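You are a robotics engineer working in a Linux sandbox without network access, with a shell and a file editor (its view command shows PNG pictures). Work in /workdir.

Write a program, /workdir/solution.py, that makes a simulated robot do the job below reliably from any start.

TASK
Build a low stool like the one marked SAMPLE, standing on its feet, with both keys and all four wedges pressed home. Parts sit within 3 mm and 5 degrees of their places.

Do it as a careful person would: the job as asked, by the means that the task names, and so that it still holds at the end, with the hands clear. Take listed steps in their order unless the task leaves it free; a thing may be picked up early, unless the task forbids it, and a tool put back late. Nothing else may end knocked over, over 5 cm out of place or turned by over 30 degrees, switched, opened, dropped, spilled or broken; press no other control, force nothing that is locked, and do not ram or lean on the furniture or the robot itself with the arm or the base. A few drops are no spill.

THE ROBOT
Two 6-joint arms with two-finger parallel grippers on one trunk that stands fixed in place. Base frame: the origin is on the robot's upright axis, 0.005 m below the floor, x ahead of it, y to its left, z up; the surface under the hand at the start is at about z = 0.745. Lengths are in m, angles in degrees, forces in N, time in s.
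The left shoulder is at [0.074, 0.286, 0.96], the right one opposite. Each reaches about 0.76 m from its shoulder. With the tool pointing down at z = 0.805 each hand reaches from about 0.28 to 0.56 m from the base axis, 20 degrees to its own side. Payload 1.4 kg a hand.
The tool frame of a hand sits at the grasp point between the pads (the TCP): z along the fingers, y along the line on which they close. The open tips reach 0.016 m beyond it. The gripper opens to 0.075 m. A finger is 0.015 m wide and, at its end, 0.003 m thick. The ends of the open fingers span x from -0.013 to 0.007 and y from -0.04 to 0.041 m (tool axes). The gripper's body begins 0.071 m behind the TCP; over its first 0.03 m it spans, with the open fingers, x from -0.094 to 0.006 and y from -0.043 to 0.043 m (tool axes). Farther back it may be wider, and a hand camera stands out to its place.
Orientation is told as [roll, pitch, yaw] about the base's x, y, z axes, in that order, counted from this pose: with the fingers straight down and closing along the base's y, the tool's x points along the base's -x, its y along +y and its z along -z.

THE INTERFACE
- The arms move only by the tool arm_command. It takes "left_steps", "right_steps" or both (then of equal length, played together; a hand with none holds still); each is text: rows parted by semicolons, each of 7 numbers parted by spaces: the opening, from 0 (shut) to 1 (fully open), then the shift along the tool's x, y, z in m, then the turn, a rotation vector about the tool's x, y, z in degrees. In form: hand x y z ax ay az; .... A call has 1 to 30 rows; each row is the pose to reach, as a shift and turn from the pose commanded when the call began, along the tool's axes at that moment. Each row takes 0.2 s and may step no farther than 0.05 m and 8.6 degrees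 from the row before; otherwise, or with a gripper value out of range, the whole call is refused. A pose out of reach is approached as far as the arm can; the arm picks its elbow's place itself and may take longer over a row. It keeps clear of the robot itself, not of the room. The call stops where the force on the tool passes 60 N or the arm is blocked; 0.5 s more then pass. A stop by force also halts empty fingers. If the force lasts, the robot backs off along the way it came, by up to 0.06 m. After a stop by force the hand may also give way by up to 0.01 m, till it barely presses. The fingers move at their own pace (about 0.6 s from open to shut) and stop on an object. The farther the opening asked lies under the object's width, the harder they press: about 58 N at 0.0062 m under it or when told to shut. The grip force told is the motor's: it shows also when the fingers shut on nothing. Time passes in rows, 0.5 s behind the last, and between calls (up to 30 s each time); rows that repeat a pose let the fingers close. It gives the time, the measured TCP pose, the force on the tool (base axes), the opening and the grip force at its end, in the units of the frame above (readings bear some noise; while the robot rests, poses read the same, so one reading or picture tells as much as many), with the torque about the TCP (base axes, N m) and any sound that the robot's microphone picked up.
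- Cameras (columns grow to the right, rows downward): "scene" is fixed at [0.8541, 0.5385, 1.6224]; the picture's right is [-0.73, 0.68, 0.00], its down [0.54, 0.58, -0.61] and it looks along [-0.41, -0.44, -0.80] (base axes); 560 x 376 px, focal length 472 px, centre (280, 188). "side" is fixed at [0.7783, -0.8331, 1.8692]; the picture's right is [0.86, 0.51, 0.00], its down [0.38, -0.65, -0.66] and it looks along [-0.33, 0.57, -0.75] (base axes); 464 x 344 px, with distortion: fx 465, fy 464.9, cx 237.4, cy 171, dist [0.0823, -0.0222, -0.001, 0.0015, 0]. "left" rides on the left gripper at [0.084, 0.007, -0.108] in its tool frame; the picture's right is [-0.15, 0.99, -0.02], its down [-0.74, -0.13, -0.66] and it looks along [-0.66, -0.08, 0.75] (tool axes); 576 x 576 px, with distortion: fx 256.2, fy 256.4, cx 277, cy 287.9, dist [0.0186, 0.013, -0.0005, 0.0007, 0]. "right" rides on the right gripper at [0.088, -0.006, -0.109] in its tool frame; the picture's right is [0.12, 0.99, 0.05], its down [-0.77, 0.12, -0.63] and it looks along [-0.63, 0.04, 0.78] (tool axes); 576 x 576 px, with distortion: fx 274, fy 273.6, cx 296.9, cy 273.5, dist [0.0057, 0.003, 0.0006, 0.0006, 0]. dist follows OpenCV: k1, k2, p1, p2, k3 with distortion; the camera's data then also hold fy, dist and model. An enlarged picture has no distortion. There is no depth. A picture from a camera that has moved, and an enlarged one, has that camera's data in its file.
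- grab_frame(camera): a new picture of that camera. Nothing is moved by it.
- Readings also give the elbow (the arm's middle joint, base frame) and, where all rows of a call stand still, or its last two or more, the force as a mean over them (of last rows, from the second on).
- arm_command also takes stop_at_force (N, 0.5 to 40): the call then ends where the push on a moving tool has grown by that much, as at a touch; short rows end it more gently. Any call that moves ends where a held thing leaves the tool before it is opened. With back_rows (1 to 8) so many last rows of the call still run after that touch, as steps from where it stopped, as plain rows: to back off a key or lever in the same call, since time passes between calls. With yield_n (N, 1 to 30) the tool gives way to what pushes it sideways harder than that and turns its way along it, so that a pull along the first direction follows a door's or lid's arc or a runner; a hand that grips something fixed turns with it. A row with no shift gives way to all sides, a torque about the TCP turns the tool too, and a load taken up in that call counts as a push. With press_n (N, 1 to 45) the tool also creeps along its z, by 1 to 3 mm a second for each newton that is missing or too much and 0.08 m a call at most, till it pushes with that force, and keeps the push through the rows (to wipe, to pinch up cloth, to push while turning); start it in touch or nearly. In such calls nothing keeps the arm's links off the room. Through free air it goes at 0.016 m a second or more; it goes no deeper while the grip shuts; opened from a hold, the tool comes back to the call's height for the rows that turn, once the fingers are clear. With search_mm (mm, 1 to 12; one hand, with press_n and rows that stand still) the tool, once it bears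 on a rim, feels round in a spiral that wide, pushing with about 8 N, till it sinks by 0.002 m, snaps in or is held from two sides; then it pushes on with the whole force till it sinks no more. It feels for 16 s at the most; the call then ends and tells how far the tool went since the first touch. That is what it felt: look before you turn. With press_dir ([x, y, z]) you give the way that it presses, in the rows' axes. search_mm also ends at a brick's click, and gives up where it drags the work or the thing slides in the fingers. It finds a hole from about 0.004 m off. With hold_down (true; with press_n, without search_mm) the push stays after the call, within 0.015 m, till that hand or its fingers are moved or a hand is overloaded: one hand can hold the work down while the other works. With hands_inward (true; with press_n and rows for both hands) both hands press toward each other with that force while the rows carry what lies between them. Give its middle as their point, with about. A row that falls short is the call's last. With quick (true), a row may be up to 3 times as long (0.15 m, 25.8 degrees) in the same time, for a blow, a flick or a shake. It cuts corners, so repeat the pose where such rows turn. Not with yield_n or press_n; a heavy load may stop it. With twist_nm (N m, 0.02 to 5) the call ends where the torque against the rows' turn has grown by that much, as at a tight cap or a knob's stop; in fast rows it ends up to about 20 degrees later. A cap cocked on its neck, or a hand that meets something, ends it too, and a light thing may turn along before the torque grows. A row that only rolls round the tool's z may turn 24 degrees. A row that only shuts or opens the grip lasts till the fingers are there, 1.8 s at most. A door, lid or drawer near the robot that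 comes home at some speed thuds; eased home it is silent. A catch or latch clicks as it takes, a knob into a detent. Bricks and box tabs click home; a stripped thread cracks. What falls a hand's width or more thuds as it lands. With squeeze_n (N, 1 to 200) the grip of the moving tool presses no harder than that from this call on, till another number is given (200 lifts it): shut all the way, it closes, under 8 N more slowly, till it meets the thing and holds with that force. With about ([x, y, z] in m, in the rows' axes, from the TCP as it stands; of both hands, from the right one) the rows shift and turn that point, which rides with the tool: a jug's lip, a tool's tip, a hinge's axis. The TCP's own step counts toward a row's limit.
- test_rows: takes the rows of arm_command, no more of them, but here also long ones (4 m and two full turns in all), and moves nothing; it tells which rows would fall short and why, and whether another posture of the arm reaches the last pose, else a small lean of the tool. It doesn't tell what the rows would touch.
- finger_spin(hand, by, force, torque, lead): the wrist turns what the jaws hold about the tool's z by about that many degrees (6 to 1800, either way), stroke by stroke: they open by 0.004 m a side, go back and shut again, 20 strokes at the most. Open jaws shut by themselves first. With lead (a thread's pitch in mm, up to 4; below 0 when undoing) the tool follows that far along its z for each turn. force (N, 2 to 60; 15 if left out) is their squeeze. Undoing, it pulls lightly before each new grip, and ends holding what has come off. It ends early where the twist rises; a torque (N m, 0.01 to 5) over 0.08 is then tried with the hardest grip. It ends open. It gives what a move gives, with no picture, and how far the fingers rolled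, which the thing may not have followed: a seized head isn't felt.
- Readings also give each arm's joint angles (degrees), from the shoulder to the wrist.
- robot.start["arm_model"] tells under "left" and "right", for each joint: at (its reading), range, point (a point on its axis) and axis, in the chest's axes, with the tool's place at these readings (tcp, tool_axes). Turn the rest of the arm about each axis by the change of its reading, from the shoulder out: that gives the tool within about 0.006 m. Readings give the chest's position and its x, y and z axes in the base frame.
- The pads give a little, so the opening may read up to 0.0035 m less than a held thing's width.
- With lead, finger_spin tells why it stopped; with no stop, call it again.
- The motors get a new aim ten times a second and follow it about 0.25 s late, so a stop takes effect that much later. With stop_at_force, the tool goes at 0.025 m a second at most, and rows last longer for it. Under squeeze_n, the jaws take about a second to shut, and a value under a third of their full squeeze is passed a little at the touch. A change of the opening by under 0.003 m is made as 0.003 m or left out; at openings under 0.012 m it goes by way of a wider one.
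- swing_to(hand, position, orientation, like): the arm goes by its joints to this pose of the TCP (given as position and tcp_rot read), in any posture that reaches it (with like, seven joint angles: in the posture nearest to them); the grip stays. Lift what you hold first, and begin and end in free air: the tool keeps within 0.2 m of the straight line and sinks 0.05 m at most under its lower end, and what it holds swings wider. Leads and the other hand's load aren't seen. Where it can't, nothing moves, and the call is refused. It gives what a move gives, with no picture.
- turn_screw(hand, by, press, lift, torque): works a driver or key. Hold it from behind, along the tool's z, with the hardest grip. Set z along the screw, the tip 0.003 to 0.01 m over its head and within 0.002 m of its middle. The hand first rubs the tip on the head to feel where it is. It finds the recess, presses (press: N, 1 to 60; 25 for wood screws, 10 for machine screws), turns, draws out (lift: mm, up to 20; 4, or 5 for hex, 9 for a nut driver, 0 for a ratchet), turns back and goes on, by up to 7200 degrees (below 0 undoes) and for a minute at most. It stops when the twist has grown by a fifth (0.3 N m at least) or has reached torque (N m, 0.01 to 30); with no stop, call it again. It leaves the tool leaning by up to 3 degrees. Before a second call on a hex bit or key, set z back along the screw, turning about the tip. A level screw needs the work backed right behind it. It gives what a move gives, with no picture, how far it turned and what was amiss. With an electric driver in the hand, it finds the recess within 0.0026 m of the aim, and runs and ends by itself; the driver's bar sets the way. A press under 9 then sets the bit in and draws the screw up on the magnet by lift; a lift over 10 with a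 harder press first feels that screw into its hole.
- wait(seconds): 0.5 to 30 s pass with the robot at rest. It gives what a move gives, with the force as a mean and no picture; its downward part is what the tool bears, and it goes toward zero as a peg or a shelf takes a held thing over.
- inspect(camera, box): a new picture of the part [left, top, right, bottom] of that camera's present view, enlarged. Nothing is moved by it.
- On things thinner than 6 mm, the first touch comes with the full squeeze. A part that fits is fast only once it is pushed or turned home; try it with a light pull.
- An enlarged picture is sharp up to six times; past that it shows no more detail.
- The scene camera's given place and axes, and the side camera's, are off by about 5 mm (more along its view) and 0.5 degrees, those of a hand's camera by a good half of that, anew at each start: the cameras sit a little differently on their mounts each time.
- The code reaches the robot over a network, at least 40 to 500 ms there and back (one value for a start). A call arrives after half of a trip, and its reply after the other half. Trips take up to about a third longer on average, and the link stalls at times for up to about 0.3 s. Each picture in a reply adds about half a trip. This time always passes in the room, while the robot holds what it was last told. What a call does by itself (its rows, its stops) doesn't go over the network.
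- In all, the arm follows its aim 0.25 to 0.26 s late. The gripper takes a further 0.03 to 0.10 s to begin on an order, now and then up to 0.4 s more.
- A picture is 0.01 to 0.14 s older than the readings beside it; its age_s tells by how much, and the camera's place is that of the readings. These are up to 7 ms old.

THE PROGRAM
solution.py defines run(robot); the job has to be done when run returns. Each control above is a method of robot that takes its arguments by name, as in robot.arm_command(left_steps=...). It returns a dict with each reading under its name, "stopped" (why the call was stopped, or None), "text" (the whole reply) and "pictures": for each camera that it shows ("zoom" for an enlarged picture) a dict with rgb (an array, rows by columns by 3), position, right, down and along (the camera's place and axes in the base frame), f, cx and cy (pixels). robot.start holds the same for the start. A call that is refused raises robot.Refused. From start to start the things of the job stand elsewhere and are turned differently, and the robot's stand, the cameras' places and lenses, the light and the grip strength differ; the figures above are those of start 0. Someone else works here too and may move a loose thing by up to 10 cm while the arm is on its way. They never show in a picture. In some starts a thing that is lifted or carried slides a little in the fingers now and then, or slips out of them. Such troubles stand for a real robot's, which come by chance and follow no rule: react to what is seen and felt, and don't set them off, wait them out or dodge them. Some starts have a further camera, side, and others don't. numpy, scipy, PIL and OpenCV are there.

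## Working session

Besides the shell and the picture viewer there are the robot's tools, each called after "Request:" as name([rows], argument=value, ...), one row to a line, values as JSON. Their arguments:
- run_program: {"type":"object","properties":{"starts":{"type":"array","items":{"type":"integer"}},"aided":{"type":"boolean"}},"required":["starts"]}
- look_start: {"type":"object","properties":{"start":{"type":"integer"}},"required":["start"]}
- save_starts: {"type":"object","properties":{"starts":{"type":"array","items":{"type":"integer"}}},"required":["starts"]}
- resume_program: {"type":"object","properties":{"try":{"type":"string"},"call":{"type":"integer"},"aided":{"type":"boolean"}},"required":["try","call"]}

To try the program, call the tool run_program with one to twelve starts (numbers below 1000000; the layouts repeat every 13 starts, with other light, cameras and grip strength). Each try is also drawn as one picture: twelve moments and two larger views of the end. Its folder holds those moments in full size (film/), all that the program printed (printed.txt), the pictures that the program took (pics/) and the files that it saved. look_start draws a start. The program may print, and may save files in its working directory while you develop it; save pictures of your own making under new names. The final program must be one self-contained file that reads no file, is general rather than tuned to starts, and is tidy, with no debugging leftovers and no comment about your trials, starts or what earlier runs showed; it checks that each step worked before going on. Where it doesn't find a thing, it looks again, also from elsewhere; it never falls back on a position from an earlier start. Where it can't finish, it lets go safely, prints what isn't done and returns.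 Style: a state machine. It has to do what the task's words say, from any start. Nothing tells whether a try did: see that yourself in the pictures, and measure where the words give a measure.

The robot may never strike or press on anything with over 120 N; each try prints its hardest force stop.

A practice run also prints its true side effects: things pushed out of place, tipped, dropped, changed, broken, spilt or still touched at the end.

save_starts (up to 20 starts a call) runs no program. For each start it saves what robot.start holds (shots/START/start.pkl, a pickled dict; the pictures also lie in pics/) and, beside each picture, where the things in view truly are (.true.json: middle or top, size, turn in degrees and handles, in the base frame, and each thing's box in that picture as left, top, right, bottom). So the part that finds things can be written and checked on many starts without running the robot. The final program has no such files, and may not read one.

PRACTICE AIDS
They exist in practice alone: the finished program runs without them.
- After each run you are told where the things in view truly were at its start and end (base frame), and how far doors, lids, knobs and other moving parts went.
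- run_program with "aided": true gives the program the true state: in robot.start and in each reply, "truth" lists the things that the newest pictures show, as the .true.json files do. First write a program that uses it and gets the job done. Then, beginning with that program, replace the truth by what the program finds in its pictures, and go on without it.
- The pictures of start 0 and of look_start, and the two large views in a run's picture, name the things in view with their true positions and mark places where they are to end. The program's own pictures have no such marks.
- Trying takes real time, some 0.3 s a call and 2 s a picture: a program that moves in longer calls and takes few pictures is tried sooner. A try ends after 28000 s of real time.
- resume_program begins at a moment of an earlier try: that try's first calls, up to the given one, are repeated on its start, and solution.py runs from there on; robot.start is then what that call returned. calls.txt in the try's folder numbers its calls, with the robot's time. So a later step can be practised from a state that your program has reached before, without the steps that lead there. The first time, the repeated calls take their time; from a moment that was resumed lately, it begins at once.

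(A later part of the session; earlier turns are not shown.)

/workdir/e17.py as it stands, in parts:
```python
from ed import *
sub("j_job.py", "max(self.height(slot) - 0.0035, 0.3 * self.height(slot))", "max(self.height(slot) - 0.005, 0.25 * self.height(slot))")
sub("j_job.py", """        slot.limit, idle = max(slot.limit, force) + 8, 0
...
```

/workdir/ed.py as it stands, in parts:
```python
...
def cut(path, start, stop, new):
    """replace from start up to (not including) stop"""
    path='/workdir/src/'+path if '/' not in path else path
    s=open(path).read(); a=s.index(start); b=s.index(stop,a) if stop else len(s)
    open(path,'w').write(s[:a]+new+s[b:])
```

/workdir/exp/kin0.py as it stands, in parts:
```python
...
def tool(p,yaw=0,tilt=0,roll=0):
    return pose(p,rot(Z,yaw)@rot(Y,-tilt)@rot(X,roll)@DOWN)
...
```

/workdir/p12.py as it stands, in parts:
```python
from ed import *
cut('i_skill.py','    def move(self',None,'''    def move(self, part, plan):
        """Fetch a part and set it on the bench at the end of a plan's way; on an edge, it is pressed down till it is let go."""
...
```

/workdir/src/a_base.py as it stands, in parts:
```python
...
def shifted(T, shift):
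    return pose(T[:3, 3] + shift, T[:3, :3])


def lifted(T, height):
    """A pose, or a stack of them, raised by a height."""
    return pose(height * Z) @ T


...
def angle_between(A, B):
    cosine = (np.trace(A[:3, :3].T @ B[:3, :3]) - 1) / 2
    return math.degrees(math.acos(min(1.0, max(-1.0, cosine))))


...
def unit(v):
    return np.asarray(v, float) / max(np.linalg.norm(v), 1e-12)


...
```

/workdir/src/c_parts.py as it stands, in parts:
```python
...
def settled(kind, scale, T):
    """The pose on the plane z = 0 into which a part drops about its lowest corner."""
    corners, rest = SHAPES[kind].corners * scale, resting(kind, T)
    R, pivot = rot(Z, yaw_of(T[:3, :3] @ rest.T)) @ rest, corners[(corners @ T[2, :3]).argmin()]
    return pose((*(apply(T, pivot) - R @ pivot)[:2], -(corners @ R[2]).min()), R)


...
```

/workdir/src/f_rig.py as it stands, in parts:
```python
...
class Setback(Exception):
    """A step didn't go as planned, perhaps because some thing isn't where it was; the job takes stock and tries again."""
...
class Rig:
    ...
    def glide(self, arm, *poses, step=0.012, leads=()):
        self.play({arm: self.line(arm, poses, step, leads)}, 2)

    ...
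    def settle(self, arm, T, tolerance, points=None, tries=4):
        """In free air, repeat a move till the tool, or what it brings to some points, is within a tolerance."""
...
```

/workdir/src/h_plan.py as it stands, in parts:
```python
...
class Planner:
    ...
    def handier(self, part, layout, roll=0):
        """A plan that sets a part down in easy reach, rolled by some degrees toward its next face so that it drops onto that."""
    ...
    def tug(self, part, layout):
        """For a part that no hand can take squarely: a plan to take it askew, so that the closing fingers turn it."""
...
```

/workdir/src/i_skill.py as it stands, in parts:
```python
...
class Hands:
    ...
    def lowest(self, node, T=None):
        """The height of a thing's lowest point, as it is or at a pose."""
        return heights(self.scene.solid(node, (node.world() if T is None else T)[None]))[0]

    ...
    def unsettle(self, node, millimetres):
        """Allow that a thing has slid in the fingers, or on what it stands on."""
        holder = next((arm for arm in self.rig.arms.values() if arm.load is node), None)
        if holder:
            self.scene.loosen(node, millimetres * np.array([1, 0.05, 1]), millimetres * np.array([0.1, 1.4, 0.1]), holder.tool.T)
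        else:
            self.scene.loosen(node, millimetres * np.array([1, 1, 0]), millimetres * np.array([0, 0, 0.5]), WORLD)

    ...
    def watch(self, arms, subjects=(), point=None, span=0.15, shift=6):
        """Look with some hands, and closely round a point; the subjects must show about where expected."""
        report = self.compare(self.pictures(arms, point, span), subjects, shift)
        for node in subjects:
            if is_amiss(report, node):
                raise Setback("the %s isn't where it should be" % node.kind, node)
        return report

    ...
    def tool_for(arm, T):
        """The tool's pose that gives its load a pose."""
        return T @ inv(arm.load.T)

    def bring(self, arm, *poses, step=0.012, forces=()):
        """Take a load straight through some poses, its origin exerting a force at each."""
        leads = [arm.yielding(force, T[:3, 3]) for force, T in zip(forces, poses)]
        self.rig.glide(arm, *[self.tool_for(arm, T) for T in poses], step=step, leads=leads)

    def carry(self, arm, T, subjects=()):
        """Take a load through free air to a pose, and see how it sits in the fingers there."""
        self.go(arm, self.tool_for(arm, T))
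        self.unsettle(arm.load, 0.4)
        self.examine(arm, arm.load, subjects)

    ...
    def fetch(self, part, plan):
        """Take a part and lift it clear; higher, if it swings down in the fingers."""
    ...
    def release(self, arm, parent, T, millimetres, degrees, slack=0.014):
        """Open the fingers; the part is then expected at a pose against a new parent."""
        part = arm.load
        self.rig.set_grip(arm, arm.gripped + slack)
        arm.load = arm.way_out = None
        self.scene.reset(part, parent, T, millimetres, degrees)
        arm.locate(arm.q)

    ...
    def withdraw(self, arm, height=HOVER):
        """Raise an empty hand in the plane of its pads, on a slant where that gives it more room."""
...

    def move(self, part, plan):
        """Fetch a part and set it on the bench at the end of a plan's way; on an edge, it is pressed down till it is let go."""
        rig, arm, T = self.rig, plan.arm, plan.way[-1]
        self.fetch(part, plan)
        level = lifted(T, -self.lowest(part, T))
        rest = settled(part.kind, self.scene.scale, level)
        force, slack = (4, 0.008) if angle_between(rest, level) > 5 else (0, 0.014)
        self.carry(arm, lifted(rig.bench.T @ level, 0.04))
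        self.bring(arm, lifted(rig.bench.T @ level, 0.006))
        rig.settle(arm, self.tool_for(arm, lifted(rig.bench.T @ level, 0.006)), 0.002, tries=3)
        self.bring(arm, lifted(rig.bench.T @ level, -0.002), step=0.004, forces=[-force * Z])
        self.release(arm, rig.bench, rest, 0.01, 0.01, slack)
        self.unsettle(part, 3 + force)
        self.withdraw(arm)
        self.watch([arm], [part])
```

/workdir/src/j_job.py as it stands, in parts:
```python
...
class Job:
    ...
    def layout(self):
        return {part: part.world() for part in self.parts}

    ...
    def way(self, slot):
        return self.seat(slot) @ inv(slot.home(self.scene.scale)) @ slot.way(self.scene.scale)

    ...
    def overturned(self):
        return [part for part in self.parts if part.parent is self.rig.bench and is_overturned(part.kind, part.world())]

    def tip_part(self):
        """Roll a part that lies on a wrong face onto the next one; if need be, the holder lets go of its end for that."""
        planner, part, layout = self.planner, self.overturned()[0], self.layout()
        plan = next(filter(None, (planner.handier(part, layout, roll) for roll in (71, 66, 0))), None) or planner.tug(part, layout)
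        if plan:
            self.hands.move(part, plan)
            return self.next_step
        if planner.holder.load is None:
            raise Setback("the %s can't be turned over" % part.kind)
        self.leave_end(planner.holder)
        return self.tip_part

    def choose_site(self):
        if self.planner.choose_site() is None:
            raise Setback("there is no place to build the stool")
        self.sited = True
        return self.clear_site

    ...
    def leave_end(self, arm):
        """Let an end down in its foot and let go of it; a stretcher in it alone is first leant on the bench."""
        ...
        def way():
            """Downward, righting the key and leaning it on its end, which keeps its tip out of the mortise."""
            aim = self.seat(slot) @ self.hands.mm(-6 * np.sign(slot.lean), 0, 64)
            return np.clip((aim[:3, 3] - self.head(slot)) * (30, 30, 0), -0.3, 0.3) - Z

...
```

```bash
cd /workdir && cat > e18.py <<'EOF'
from ed import *
cut("i_skill.py", "    def move(self, part, plan):", None, '''    def move(self, part, plan):
        """Fetch a part and set it on the bench at the end of a plan's way.

        If it is set on an edge, the finger beneath it slides out along the bench and so lets it down."""
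        rig, arm, T = self.rig, plan.arm, plan.way[-1]
        self.fetch(part, plan)
        level = lifted(T, -self.lowest(part, T))
        rest = settled(part.kind, self.scene.scale, level)
        force = 4 if angle_between(rest, level) > 5 else 0
        self.carry(arm, lifted(rig.bench.T @ level, 0.04))
        self.bring(arm, lifted(rig.bench.T @ level, 0.006))
        rig.settle(arm, self.tool_for(arm, lifted(rig.bench.T @ level, 0.006)), 0.002, tries=3)
        self.bring(arm, lifted(rig.bench.T @ level, -0.002), step=0.004, forces=[-force * Z])
        self.release(arm, rig.bench, rest, 0.01, 0.01)
        self.unsettle(part, 3 + force)
        if force:
            rig.glide(arm, shifted(arm.tool.T, -0.03 * unit(arm.tool.T[:3, 2] * (1, 1, 0))), step=0.003, leads=[arm.lead])
        self.withdraw(arm)
        self.watch([arm], [part])
''')
cut("j_job.py", "    def tip_part(self):", "    def choose_site", '''    def tip_part(self):
        """Roll a part that lies on a wrong face onto the next one, with both hands free for that."""
        planner, part = self.planner, self.overturned()[0]
        if planner.holder.load:
            self.leave_end(planner.holder)
        plans = (planner.handier(part, self.layout(), roll) for roll in (71, 66, 0))
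        plan = next(filter(None, plans), None) or planner.tug(part, self.layout())
        if plan is None:
            raise Setback("the %s can't be turned over" % part.kind)
        self.hands.move(part, plan)
        return self.next_step

''')
EOF
python3 e18.py; cat exp/stopframe.py exp/inject.py; ./mkd.sh "runs/059_start56/state_233.pkl runs/059_start56/state_323.pkl runs/059_start56/state_444.pkl runs/047_start37/state_153.pkl runs/046_start3/state_168.pkl" exp/stopframe.py
```

```text
_close=Job.close_frame
def close_frame(self):
    print('!! reached close_frame [%d]'%self.rig.robot.n); return None
Job.close_frame=close_frame


import fcntl,inspect as _ins
def _pop():
    with open('/workdir/cases.txt','r+') as f:
        fcntl.flock(f,fcntl.LOCK_EX); L=f.read().split('\n'); f.seek(0); f.truncate(); f.write('\n'.join(L[1:])); return L[0]
CASES=[]; JOB=[]
_play=Rig.play
def play(self,plans,hold=0,**o):
    job=JOB[0] if JOB else None
    if job and CASES and job.carrier() in plans and len(plans)==1:
        arm=job.carrier(); slot,where,frac=CASES[0]; names=[f.function for f in _ins.stack(0)]
        ns=job.next_slot()
        ok=job.slots.index(ns)==slot and ns.kind==arm.load.kind and {'lift':'fetch' in names and 'glide' in names,'travel':'carry' in names and 'travel' in names,'lineup':'line_up' in names,'stop':'bring' in names and 'line_up' not in names}[where]
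        if ok:
            CASES.pop(0); rows=plans[arm]; _play(self,{arm:rows[:max(1,int(len(rows)*frac))]},0)
            print('!! INJECT',slot,arm.load.kind,where,frac,'height %.0f'%(1000*(heights(self.scene.solid(arm.load,arm.load.world()[None]))[0]-self.floor())),'[%d]'%self.robot.n)
            if where!='stop':
                arm.grip=(arm.gripped+0.004)/FULL_OPENING; _play(self,{arm:[(arm.aim,arm.lean)]},4)
                arm.grip=0; _play(self,{arm:[(arm.aim,arm.lean)]},4)
            arm.aim=arm.q
            raise Setback('injected')
    return _play(self,plans,hold,**o)
Rig.play=play
_next=Job.next_step
def next_step(self):
    if not JOB:
        JOB.append(self); line=_pop(); print('!! CASE',line)
        for c in line.split(';'):
            a,b,f=c.split(); CASES.append((int(a),b,float(f)))
        JOB.append(CASES[-1][0])
    st=_next(self)
    if not CASES and st.__name__=='fetch_part' and self.slots.index(self.next_slot())>max(JOB[1],4*(JOB[1]>1)):
        print('!! recovered [%d]'%self.rig.robot.n); return None
    return st
Job.next_step=next_step
```

Request:
resume_program(try="059_start56", call=233, aided=true)

```text
start 56: the program ran to its end; ended at 754 s after 248 calls; force stops 0; side effects: st end0 is still touched; st end1 is still touched; picture: runs/060_start56/film.png
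truly, at the start (base frame, m): stool stretcher middle [0.63, 0.028, 0.763], turned -162.0 degrees; stool end middle [0.637, -0.086, 0.816], turned -77.0 degrees; stool foot middle [0.438, 0.346, 0.754], turned 0.0 degrees; seat board middle [0.516, 0.183, 0.751], turned 0.0 degrees; tusk key middle [0.516, -0.144, 0.777], turned -77.0 degrees; stool end middle [0.654, -0.16, 0.816], turned -77.0 degrees; stool foot middle [0.404, 0.596, 0.754], turned -36.0 degrees; seat board middle [0.438, 0.502, 0.751], turned 26.0 degrees; tusk key middle [0.528, -0.199, 0.777], turned -77.0 degrees; tenon wedge middle [0.455, -0.112, 0.767], turned -77.0 degrees; tenon wedge middle [0.465, -0.156, 0.767], turned -77.0 degrees; tenon wedge middle [0.475, -0.201, 0.767], turned -77.0 degrees; tenon wedge middle [0.485, -0.245, 0.767], turned -77.0 degrees
truly, at the end (base frame, m): stool stretcher middle [0.413, 0.183, 0.818], turned -80.0 degrees; stool end middle [0.397, 0.273, 0.821], turned -79.0 degrees; stool foot middle [0.437, 0.053, 0.754], turned 100.0 degrees; seat board middle [0.55, 0.316, 0.751], turned 98.0 degrees; tusk key middle [0.516, -0.144, 0.777], turned -77.0 degrees; stool end middle [0.437, 0.054, 0.82], turned -80.0 degrees; stool foot middle [0.398, 0.271, 0.754], turned -79.0 degrees; seat board middle [0.438, 0.502, 0.751], turned 26.0 degrees; tusk key middle [0.528, -0.199, 0.777], turned -77.0 degrees; tenon wedge middle [0.455, -0.112, 0.767], turned -77.0 degrees; tenon wedge middle [0.465, -0.156, 0.767], turned -77.0 degrees; tenon wedge middle [0.475, -0.201, 0.767], turned -77.0 degrees; tenon wedge middle [0.485, -0.245, 0.767], turned -77.0 degrees
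!! [260] the stretcher isn't where it should be ['tip_part', 'move', 'watch'] []
!! lost stretcher [265]
!! found stretcher moved 12 turned 90 up [  0. 100.  -0.] low -0 [272]
!! [281] stopped in row 6 (right hand): the held thing left the tool; the commanded pose is now the ['tip_part', 'move', 'fetch'] ['stretcher']
!! lost stretcher [286]
!! found stretcher moved 33 turned 176 up [ -0. 100.   0.] low -0 [294]
!! [313] the stretcher isn't where it should be ['tip_part', 'move', 'watch'] []
!! lost stretcher [318]
!! found stretcher moved 50 turned 90 up [  -0. -100.   -0.] low -0 [325]
!! [348] the stretcher isn't where it should be ['tip_part', 'move', 'watch'] []
!! lost stretcher [352]
!! found stretcher moved 15 turned 90 up [  0. 100.  -0.] low -0 [359]
!! reached close_frame [481]
```

```bash
cd /workdir && ls && wc -l src/*.py && cat mkfinal.sh mkd.sh
```

```text
D.json
__pycache__
a.pkl
a.txt
all_scene.png
b.pkl
b.txt
c.pkl
cases.txt
e1.py
e10.py
e11.py
e12.py
e13.py
e14.py
e15.py
e16.py
e17.py
e18.py
e2.py
e3.py
e4.py
e5.py
e6.py
e7.py
e8.py
e9.py
ed.py
errs.py
exp
fin.py
final.py
fitdims.py
k0.py
kf.py
lint.py
looks.py
m.png
m2.png
mk.sh
mkd.sh
mkfinal.sh
mkx.sh
mont.py
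o1.txt
o2.txt
off.py
p1.py
p10.py
p11.py
p12.py
p13.py
p14.py
p2.py
p3.py
p4.py
p5.py
p6.py
p7.py
p8.py
p9.py
pics
replay.py
runs
shots
solution.py
src
src_v1
src_v2
src_v3
src_v4
src_v5
src_v6
start0
t1.py
t10.py
t11.py
t12.py
t13.py
t14.py
t15.py
t16.py
t17.py
t18.py
t2.py
t20.py
t21.py
t22.py
t23.py
t24.py
t25.py
t26.py
t27.py
t28.py
t3.py
t30.py
t31.py
t4.py
t40.py
t41.py
t42.py
t43.py
t44.py
t5.py
t50.py
t51.py
t52.py
t53.py
t6.py
t60.py
t61.py
t62.py
t63.py
t64.py
t65.py
t7.py
t8.py
t9.py
tr.py
    94 src/a_base.py
   122 src/b_shape.py
   120 src/c_parts.py
   448 src/d_vision.py
   261 src/e_arm.py
   316 src/f_rig.py
   259 src/g_find.py
   515 src/h_plan.py
   263 src/i_skill.py
   789 src/j_job.py
  3187 total
#!/bin/bash
cd /workdir; cat src/?_*.py | grep -v '^\s*if DEBUG' > final.py
python3 -m py_compile final.py && python3 lint.py final.py; grep -n DEBUG final.py; wc -l final.py
[ "$1" = use ] && cp final.py solution.py
true
#!/bin/bash
# debug build; optional arg: state pickles (space separated) to resume from
cd /workdir; cat src/?_*.py exp/dbg.py exp/debug.py > solution.py
if [ -n "$1" ]; then echo "RESUME='$(realpath $1 | tr '\n' ' ')'" >> solution.py; fi
shift; for f in "$@"; do cat $f >> solution.py; done
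python3 -m py_compile solution.py
```

```bash
cd /workdir && ls runs/060_start56 | head -80; cat runs/060_start56/log.txt | cut -c1-220 | head -250
```

```text
calls.txt
film
film.png
log.txt
look072.jpg
look073.jpg
look074.jpg
look075.jpg
look076.jpg
look077.jpg
look078.jpg
look079.jpg
look080.jpg
look081.jpg
look082.jpg
look083.jpg
look084.jpg
look085.jpg
look086.jpg
look087.jpg
look088.jpg
look089.jpg
look090.jpg
look091.jpg
look092.jpg
look093.jpg
look094.jpg
look095.jpg
look096.jpg
look097.jpg
look098.jpg
look099.jpg
look100.jpg
look101.jpg
look102.jpg
look103.jpg
look104.jpg
look105.jpg
look106.jpg
look107.jpg
look108.jpg
look109.jpg
look110.jpg
look111.jpg
look112.jpg
look113.jpg
look114.jpg
look115.jpg
look116.jpg
look117.jpg
look118.jpg
look119.jpg
look120.jpg
look121.jpg
look122.jpg
look123.jpg
look124.jpg
look125.jpg
look126.jpg
look127.jpg
look128.jpg
look129.jpg
look130.jpg
look131.jpg
look132.jpg
look133.jpg
look134.jpg
look135.jpg
look136.jpg
pics
printed.txt
readings.txt
solution.py
state_233.pkl
state_260.pkl
state_265.pkl
state_267.pkl
state_272.pkl
state_281.pkl
state_287.pkl
STATE next_step call 233 real 215 cpu 4 scale 0.947 floor 742.9
  look 72 [235] cs     low: 
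STATE tip_part call 235 real 216 cpu 4 scale 0.947 floor 742.8
  look 73 [239] L end 0.84/101 e[0.1 1.9 0.7] z6.0 t0  l:chi1/0.7mm   low: 
  tip options 18 [12.5 12.9 12.9 13.2 13.7]
 PLAN stretcher right at [ 0.   4.7 20.8] close z tilt 0 to [598.   81.3 752.5] 66
  look 74 [242] R stretcher 0.99/111 e[-0.6  1.1  0. ] z0.0 t90  r:chi1/1.5mm   low: key rack:0.46/14
  look 75 [244] R stretcher 1.00/130 e[-0.6  1.1  0. ] z0.0 t90  r:chi6/1.7mm   low: 
  look 76 [251] R stretcher 1.00/125 e[-0.   1.8 -0.1] z41.0 t90  r:chi1/0.9mm   low: 
  look 77 [253] R stretcher 0.98/111 e[-0.7  2.1  0.1] z40.0 t19  r:chi3/1.8mm   low: 
  look 78 [260] R stretcher 0.11/116 e[-22.6  13.6   9.6] z0.0 t90  r:chi2/1.0mm   low: 
Setback in tip_part: the stretcher isn't where it should be
!! [260] the stretcher isn't where it should be ['tip_part', 'move', 'watch'] []
STATE recover call 260 real 246 cpu 7 scale 0.947 floor 742.7
!! lost stretcher [265]
STATE next_step call 265 real 250 cpu 7 scale 0.947 floor 742.7
  look 79 [267] cs     low: 
STATE search call 267 real 251 cpu 7 scale 0.947 floor 742.7
  look 80 [272] csLR   l:chi0/0.2mm r:chi1/0.4mm   low: 
    stretcher 0.98 [615.7  58.5] 64 rest 0 best 0.6
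    stretcher 0.97 [643.2  68.9] -112 rest 1 best 0.78
    stretcher 0.97 [604.7  84.8] 68 rest 1 best 0.78
    stretcher 0.92 [627.  81.] 64 rest 0 best 0.78
    stretcher 0.89 [604.5  36.1] 64 rest 0 best 0.78
    stretcher 0.79 [582.1  51.4] 61 rest 1 best 0.78
    stretcher 0.78 [618.5  31.1] -119 rest 1 best 0.78
    stretcher 0.75 [655.1 116.3] -112 rest 1 best 0.78
    stretcher 0.75 [629.5 134.4] 61 rest 1 best 0.78
  spots [[ 619.2   69.   754.1]
 [ 630.2 -319.   742.7]]
!! found stretcher moved 12 turned 90 up [  0. 100.  -0.] low -0 [272]
STATE next_step call 272 real 257 cpu 9 scale 0.947 floor 742.7
  look 81 [274] cs     low: 
STATE tip_part call 274 real 259 cpu 10 scale 0.947 floor 742.7
  tip options 0 []
  tip options 21 [15.4 15.6 16.  16.2 16.6]
 PLAN stretcher right at [-47.3   4.7  20.8] close z tilt 0 to [659.6  55.7 753.4] 44
  look 82 [276] R stretcher 0.90/120 e[-0.8  0.8  0.1] z0.0 t90  r:chi1/0.6mm   low: 
  look 83 [278] R stretcher 0.89/117 e[-0.7  0.9  0. ] z0.0 t90  r:chi1/0.7mm   low: 
   >> [281] stopped in row 6 (right hand): the held thing left the tool; the commanded pose is now the measured one
Setback in tip_part: stopped in row 6 (right hand): the held thing left the tool; the commanded pose is now the measured one
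!! [281] stopped in row 6 (right hand): the held thing left the tool; the commanded pose is now the ['tip_part', 'move', 'fetch'] ['stretcher']
STATE recover call 281 real 268 cpu 12 scale 0.947 floor 742.7
!! lost stretcher [286]
STATE next_step call 287 real 273 cpu 12 scale 0.947 floor 742.7
  look 84 [289] cs     low: 
STATE search call 289 real 274 cpu 12 scale 0.947 floor 742.7
  look 85 [294] csLR   l:chi1/0.3mm r:chi2/0.4mm   low: 
    stretcher 1.0 [631.4  68.9] -112 rest 1 best 0.73
    stretcher 1.0 [592.8  84.8] 68 rest 1 best 0.73
    stretcher 0.97 [610.1  69.7] 68 rest 0 best 0.73
    stretcher 0.92 [598.9  41.7] 68 rest 0 best 0.73
    stretcher 0.88 [621.3  97.8] 68 rest 0 best 0.73
    stretcher 0.85 [643.2 116.3] -112 rest 1 best 0.73
    stretcher 0.82 [604.7 132.2] 68 rest 1 best 0.73
    stretcher 0.78 [569.2  37.4] 68 rest 1 best 0.73
    stretcher 0.75 [607.7  21.5] -112 rest 1 best 0.73
  spots [[ 609.3   70.9  754. ]
 [ 450.1 -151.6  742.6]]
!! found stretcher moved 33 turned 176 up [ -0. 100.   0.] low -0 [294]
STATE next_step call 294 real 279 cpu 14 scale 0.947 floor 742.6
  look 86 [296] cs     low: 
STATE tip_part call 296 real 281 cpu 15 scale 0.947 floor 742.6
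  tip options 0 []
  tip options 62 [15.  15.  15.1 15.2 15.2]
 PLAN stretcher right at [47.3  4.7 20.8] close z tilt 0 to [678.9 118.5 753.3] 177
  look 87 [298] R stretcher 0.91/116 e[-0.7  0.8  0. ] z0.0 t90  r:chi2/0.9mm   low: end rack:0.00/8
  look 88 [300] R stretcher 0.91/114 e[-0.7  0.9  0. ] z0.0 t90  r:chi4/1.0mm   low: end rack:0.40/32
  look 89 [305] R stretcher 0.81/86 e[-1.   1.2  0.5] z34.0 t91  r:chi4/1.6mm   low: 
  look 90 [307] R stretcher 0.95/82 e[-0.3  1.3  0.5] z36.0 t156  r:chi2/1.5mm   low: 
  look 91 [313] R stretcher 0.08/117 e[ -5.1 -25.5   9.5] z0.0 t90  r:chi2/0.4mm   low: board:0.45/15
Setback in tip_part: the stretcher isn't where it should be
!! [313] the stretcher isn't where it should be ['tip_part', 'move', 'watch'] []
STATE recover call 313 real 305 cpu 19 scale 0.947 floor 742.7
!! lost stretcher [318]
STATE next_step call 318 real 309 cpu 19 scale 0.947 floor 742.7
  look 92 [320] cs     low: 
STATE search call 320 real 310 cpu 19 scale 0.947 floor 742.7
  look 93 [325] csLR   l:chi0/0.2mm r:chi1/0.3mm   low: 
    stretcher 0.98 [677.4 137.1] 176 rest 0 best 0.66
    stretcher 0.98 [684.7 168.7] -4 rest 1 best 0.84
    stretcher 0.98 [681.6 127.1] 176 rest 1 best 0.84
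    stretcher 0.92 [699.9 137.1] 176 rest 0 best 0.84
    stretcher 0.91 [655.  137.1] 176 rest 0 best 0.84
    stretcher 0.82 [730.6 168.7] 0 rest 1 best 0.84
    stretcher 0.81 [730.6 127.1] 180 rest 1 best 0.84
    stretcher 0.81 [637.4 168.7] -4 rest 1 best 0.84
    stretcher 0.77 [634.2 127.1] 176 rest 1 best 0.84
  spots [[ 683.3  144.6  754. ]
 [ 576.5 -303.6  742.6]]
!! found stretcher moved 50 turned 90 up [  -0. -100.   -0.] low -0 [325]
STATE next_step call 325 real 316 cpu 22 scale 0.947 floor 742.6
  look 94 [327] cs     low: 
STATE tip_part call 327 real 318 cpu 22 scale 0.947 floor 742.6
  tip options 0 []
  tip options 92 [9.2 9.5 9.5 9.9 9.9]
 PLAN stretcher left at [ 0.   4.7 20.8] close z tilt 0 to [535.8 641.3 753.3] 28
  look 95 [329] L stretcher 0.96/113 e[-0.   1.1 -0.3] z0.0 t90  l:chi4/1.7mm   low: 
  look 96 [331] L stretcher 0.94/141 e[ 0.1  1.  -0.7] z0.0 t90  l:chi3/1.1mm   low: 
  look 97 [338] L stretcher 0.95/124 e[ 0.6  0.5 -0.5] z40.0 t90  l:chi1/1.0mm   low: 
  look 98 [340] L stretcher 0.86/119 e[ 2.4  1.  -0.3] z39.0 t24  l:chi3/2.3mm   low: 
  look 99 [348] L stretcher 0.12/98 e[-11.7  27.1   9. ] z0.0 t90  l:chi2/1.1mm   low: 
Setback in tip_part: the stretcher isn't where it should be
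!! [348] the stretcher isn't where it should be ['tip_part', 'move', 'watch'] []
STATE recover call 348 real 345 cpu 25 scale 0.947 floor 742.1
!! lost stretcher [352]
STATE next_step call 352 real 348 cpu 25 scale 0.947 floor 742.1
  look 100 [354] cs     low: 
STATE search call 354 real 349 cpu 25 scale 0.947 floor 742.1
  look 101 [359] csLR   l:chi1/0.2mm r:chi1/0.2mm   low: 
    stretcher 0.94 [531.6 640.6] 27 rest 1 best 0.8
    stretcher 0.94 [550.5 603.5] -153 rest 1 best 0.8
    stretcher 0.93 [542.8 597.4] 24 rest 0 best 0.8
    stretcher 0.87 [514.8 580.6] 32 rest 0 best 0.8
    stretcher 0.87 [559.7 608.6] 24 rest 0 best 0.8
    stretcher 0.83 [597.9 627.2] -153 rest 1 best 0.8
    stretcher 0.83 [569.4 665.3] 20 rest 1 best 0.81
    stretcher 0.8 [496.1 616.9] 27 rest 1 best 0.81
    stretcher 0.77 [515.  579.8] -153 rest 1 best 0.81
  spots [[ 548.7  615.2  753.5]
 [ 458.5 -493.6  742.1]]
!! found stretcher moved 15 turned 90 up [  0. 100.  -0.] low -0 [359]
STATE next_step call 359 real 355 cpu 27 scale 0.947 floor 742.1
  look 102 [361] cs     low: 
STATE tip_part call 361 real 356 cpu 28 scale 0.947 floor 742.1
  tip options 0 []
  tip options 81 [7.2 7.2 7.3 7.5 7.7]
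 PLAN stretcher left at [ 0.   4.7 20.8] close z tilt 0 to [642.8  18.3 752.7] 23
  look 103 [363] L stretcher 0.98/99 e[ 1.1  0.6 -0.5] z0.0 t90  l:chi7/2.7mm   low: 
  look 104 [365] L stretcher 0.97/146 e[ 1.1  0.6 -0.5] z0.0 t90  l:chi3/1.2mm   low: 
  look 105 [369] L stretcher 0.97/106 e[ 1.1  0.4 -0.7] z38.0 t90  l:chi2/1.0mm   low: 
  look 106 [371] L stretcher 0.89/113 e[0.  1.2 0.1] z34.0 t25  l:chi1/0.8mm   low: 
  look 107 [378] L stretcher 0.88/109 e[0.1 0.7 0.1] z0.0 t0  l:chi6/0.8mm   low: 
STATE next_step call 378 real 380 cpu 31 scale 0.947 floor 742.2
  look 108 [380] cs     low: 
STATE hold_first_end call 380 real 381 cpu 31 scale 0.947 floor 742.2
 PLAN end left at [ 0.   0.  85.2] close x tilt 8 to [398.5 270.1 765. ] -80
  look 109 [382] L end 0.84/98 e[0.5 1.3 0. ] z6.0 t0  l:chi1/0.6mm   low: 
  look 110 [384] L end 0.82/113 e[ 0.5  1.3 -0. ] z6.0 t0  l:chi1/0.4mm   low: 
  look 111 [392] LRcs end 0.89/371 e[ 0.5  0.7 -0.3] z7.0 t0  l:chi1/0.2mm r:chi0/0.2mm   low: 
STATE next_step call 392 real 397 cpu 35 scale 0.947 floor 742.2
  look 112 [394] cs     low: 
STATE fetch_part call 394 real 400 cpu 36 scale 0.947 floor 742.3
 PLAN stretcher right at [47.3 -0.  18.9] close y tilt 46 to [414.1 181.5 795.3] -80
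  look 113 [396] R stretcher 0.98/128 e[-0.3  0.9  0.1] z0.0 t0  r:chi3/1.8mm   low: 
  look 114 [398] R stretcher 0.96/129 e[-0.3  1.   0.1] z0.0 t0  r:chi4/1.5mm   low: 
  look 115 [403] R stretcher 0.93/103 e[-0.6  0.5 -0.3] z41.0 t1  r:chi1/1.2mm   low: 
STATE next_step call 403 real 413 cpu 37 scale 0.947 floor 742.3
  look 116 [405] cs     low: 
STATE fit_stretcher call 405 real 415 cpu 37 scale 0.947 floor 742.2
  look 117 [407] R stretcher 0.93/97 e[-0.4  1.3  0.1] z59.0 t0  r:chi3/1.5mm   low: 
  look 118 [409] Ls end 0.85/184 e[ 0.5  0.8 -0.3] z7.0 t0  l:chi1/0.4mm   low: 
  look 119 [414] RLLs stretcher 0.97/284 e[-0.1  0.6  0.3] z55.0 t0 | end 0.82/431 e[ 0.5  0.8 -0.2] z7.0 t0  l:chi0/0.0mm r:chi7/2.2mm   low: 
  look 120 [421] RL stretcher 0.95/184 e[-0.5  1.1  0.3] z54.0 t0 | end 0.85/100 e[ 0.8  0.2 -0.3] z6.0 t1  l:chi13/1.8mm r:chi1/1.2mm   low: 
   thread 0 [44.5 -0.5  1.9] [-0.2 -0.7 -0. ] [-5.2 -3.9 -0.4] [ 3.9  0.1 -3. ]
  look 121 [424] RL stretcher 0.95/182 e[0.4 1.3 0. ] z53.0 t0 | end 0.86/103 e[ 0.4  0.9 -0.3] z6.0 t1  l:chi0/0.2mm r:chi0/0.3mm   low: 
   thread 0 [32.8 -0.2  0.3] [-0.3 -0.3 -0.1] [-2.8 -2.2 -0.3] [ 3.8 -0.  -2.9]
  look 122 [429] RL stretcher 0.91/200 e[ 0.2  1.5 -0.7] z54.0 t1 | end 0.85/104 e[0.3 0.5 0.1] z7.0 t1  l:chi12/2.1mm r:chi2/1.6mm   low: 
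   thread 3 [ 1.  -1.   2.2] [-0.5 -1.4 -0.4] [-6.4 -4.9 -2.5] [-3.9  0.1 -0.2]
  look 123 [437] RLcs stretcher 0.95/250 e[ 0.5  0.5 -0.5] z41.0 t3  l:chi1/0.5mm r:chi3/1.3mm   low: 
STATE next_step call 437 real 486 cpu 48 scale 0.947 floor 742.3
  look 124 [439] cs     low: 
STATE level_stretcher call 439 real 488 cpu 48 scale 0.947 floor 742.3
  look 125 [445] Lcs stretcher 0.95/157 e[-0.4  0.9  0.1] z55.0 t0  l:chi3/1.2mm   low: 
   tip miss [ 0.2  2.5 -1.7]
STATE next_step call 445 real 495 cpu 48 scale 0.947 floor 742.4
  look 126 [447] cs     low: 
STATE fetch_part call 447 real 497 cpu 49 scale 0.947 floor 742.4
 PLAN end right at [ -0.  -45.5  85.2] close x tilt 32 to [443.1  32.4 765.1] -80
  look 127 [449] R end 0.94/143 e[-0.6  0.9  0.3] z4.0 t0  r:chi6/2.6mm   low: 
  look 128 [451] R end 0.92/93 e[-0.6  0.9  0.3] z4.0 t0  r:chi4/0.9mm   low: 
  look 129 [456] R end 0.92/72 e[-0.9  0.4 -0.1] z41.0 t2  r:chi2/1.0mm   low: 
STATE next_step call 456 real 517 cpu 50 scale 0.947 floor 742.4
  look 130 [458] cs     low: 
STATE set_end call 458 real 520 cpu 50 scale 0.947 floor 742.4
  look 131 [460] R end 0.88/52 e[-0.3  1.1  0.4] z39.0 t0 | foot 0.99/65 e[ 0.1  1.4 -0.2] z0.0 t0  r:chi3/1.4mm   low: 
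  look 132 [465] RRcs end 0.96/302 e[-0.1  0.7 -0.2] z26.0 t0 | foot 0.94/434 e[ 0.1  1.4 -0.2] z0.0 t0  r:chi4/1.0mm   low: 
  look 133 [469] R end 0.92/51 e[0.4 0.4 0.2] z8.0 t0 | foot 0.99/65 e[-0.2  0.9 -0.2] z0.0 t0  r:chi1/0.2mm   low: 
STATE next_step call 469 real 552 cpu 53 scale 0.947 floor 742.4
  look 134 [471] cs     low: 
STATE thread_second_end call 471 real 554 cpu 53 scale 0.947 floor 742.4
  look 135 [476] RLRc end 0.92/347 e[-0.3  1.2  0. ] z9.0 t0 | stretcher 0.97/365 e[0.5 0.6 0.2] z55.0 t0  l:chi1/0.3mm r:chi2/0.8mm   low: 
  look 136 [481] RL end 0.88/55 e[ 0.2  0.8 -0.4] z7.0 t0 | stretcher 0.97/186 e[0.5 0.6 0.3] z55.0 t0  l:chi0/0.1mm r:chi1/0.7mm   low: 
   thread 0 [41.2  0.6 -0.7] [ 0.2 -0.1  0. ] [-3.2 -4.9 -1.8] [ 4.6  0.2 -4. ]
STATE close_frame call 481 real 578 cpu 57 scale 0.947 floor 742.4
!! reached close_frame [481]
```

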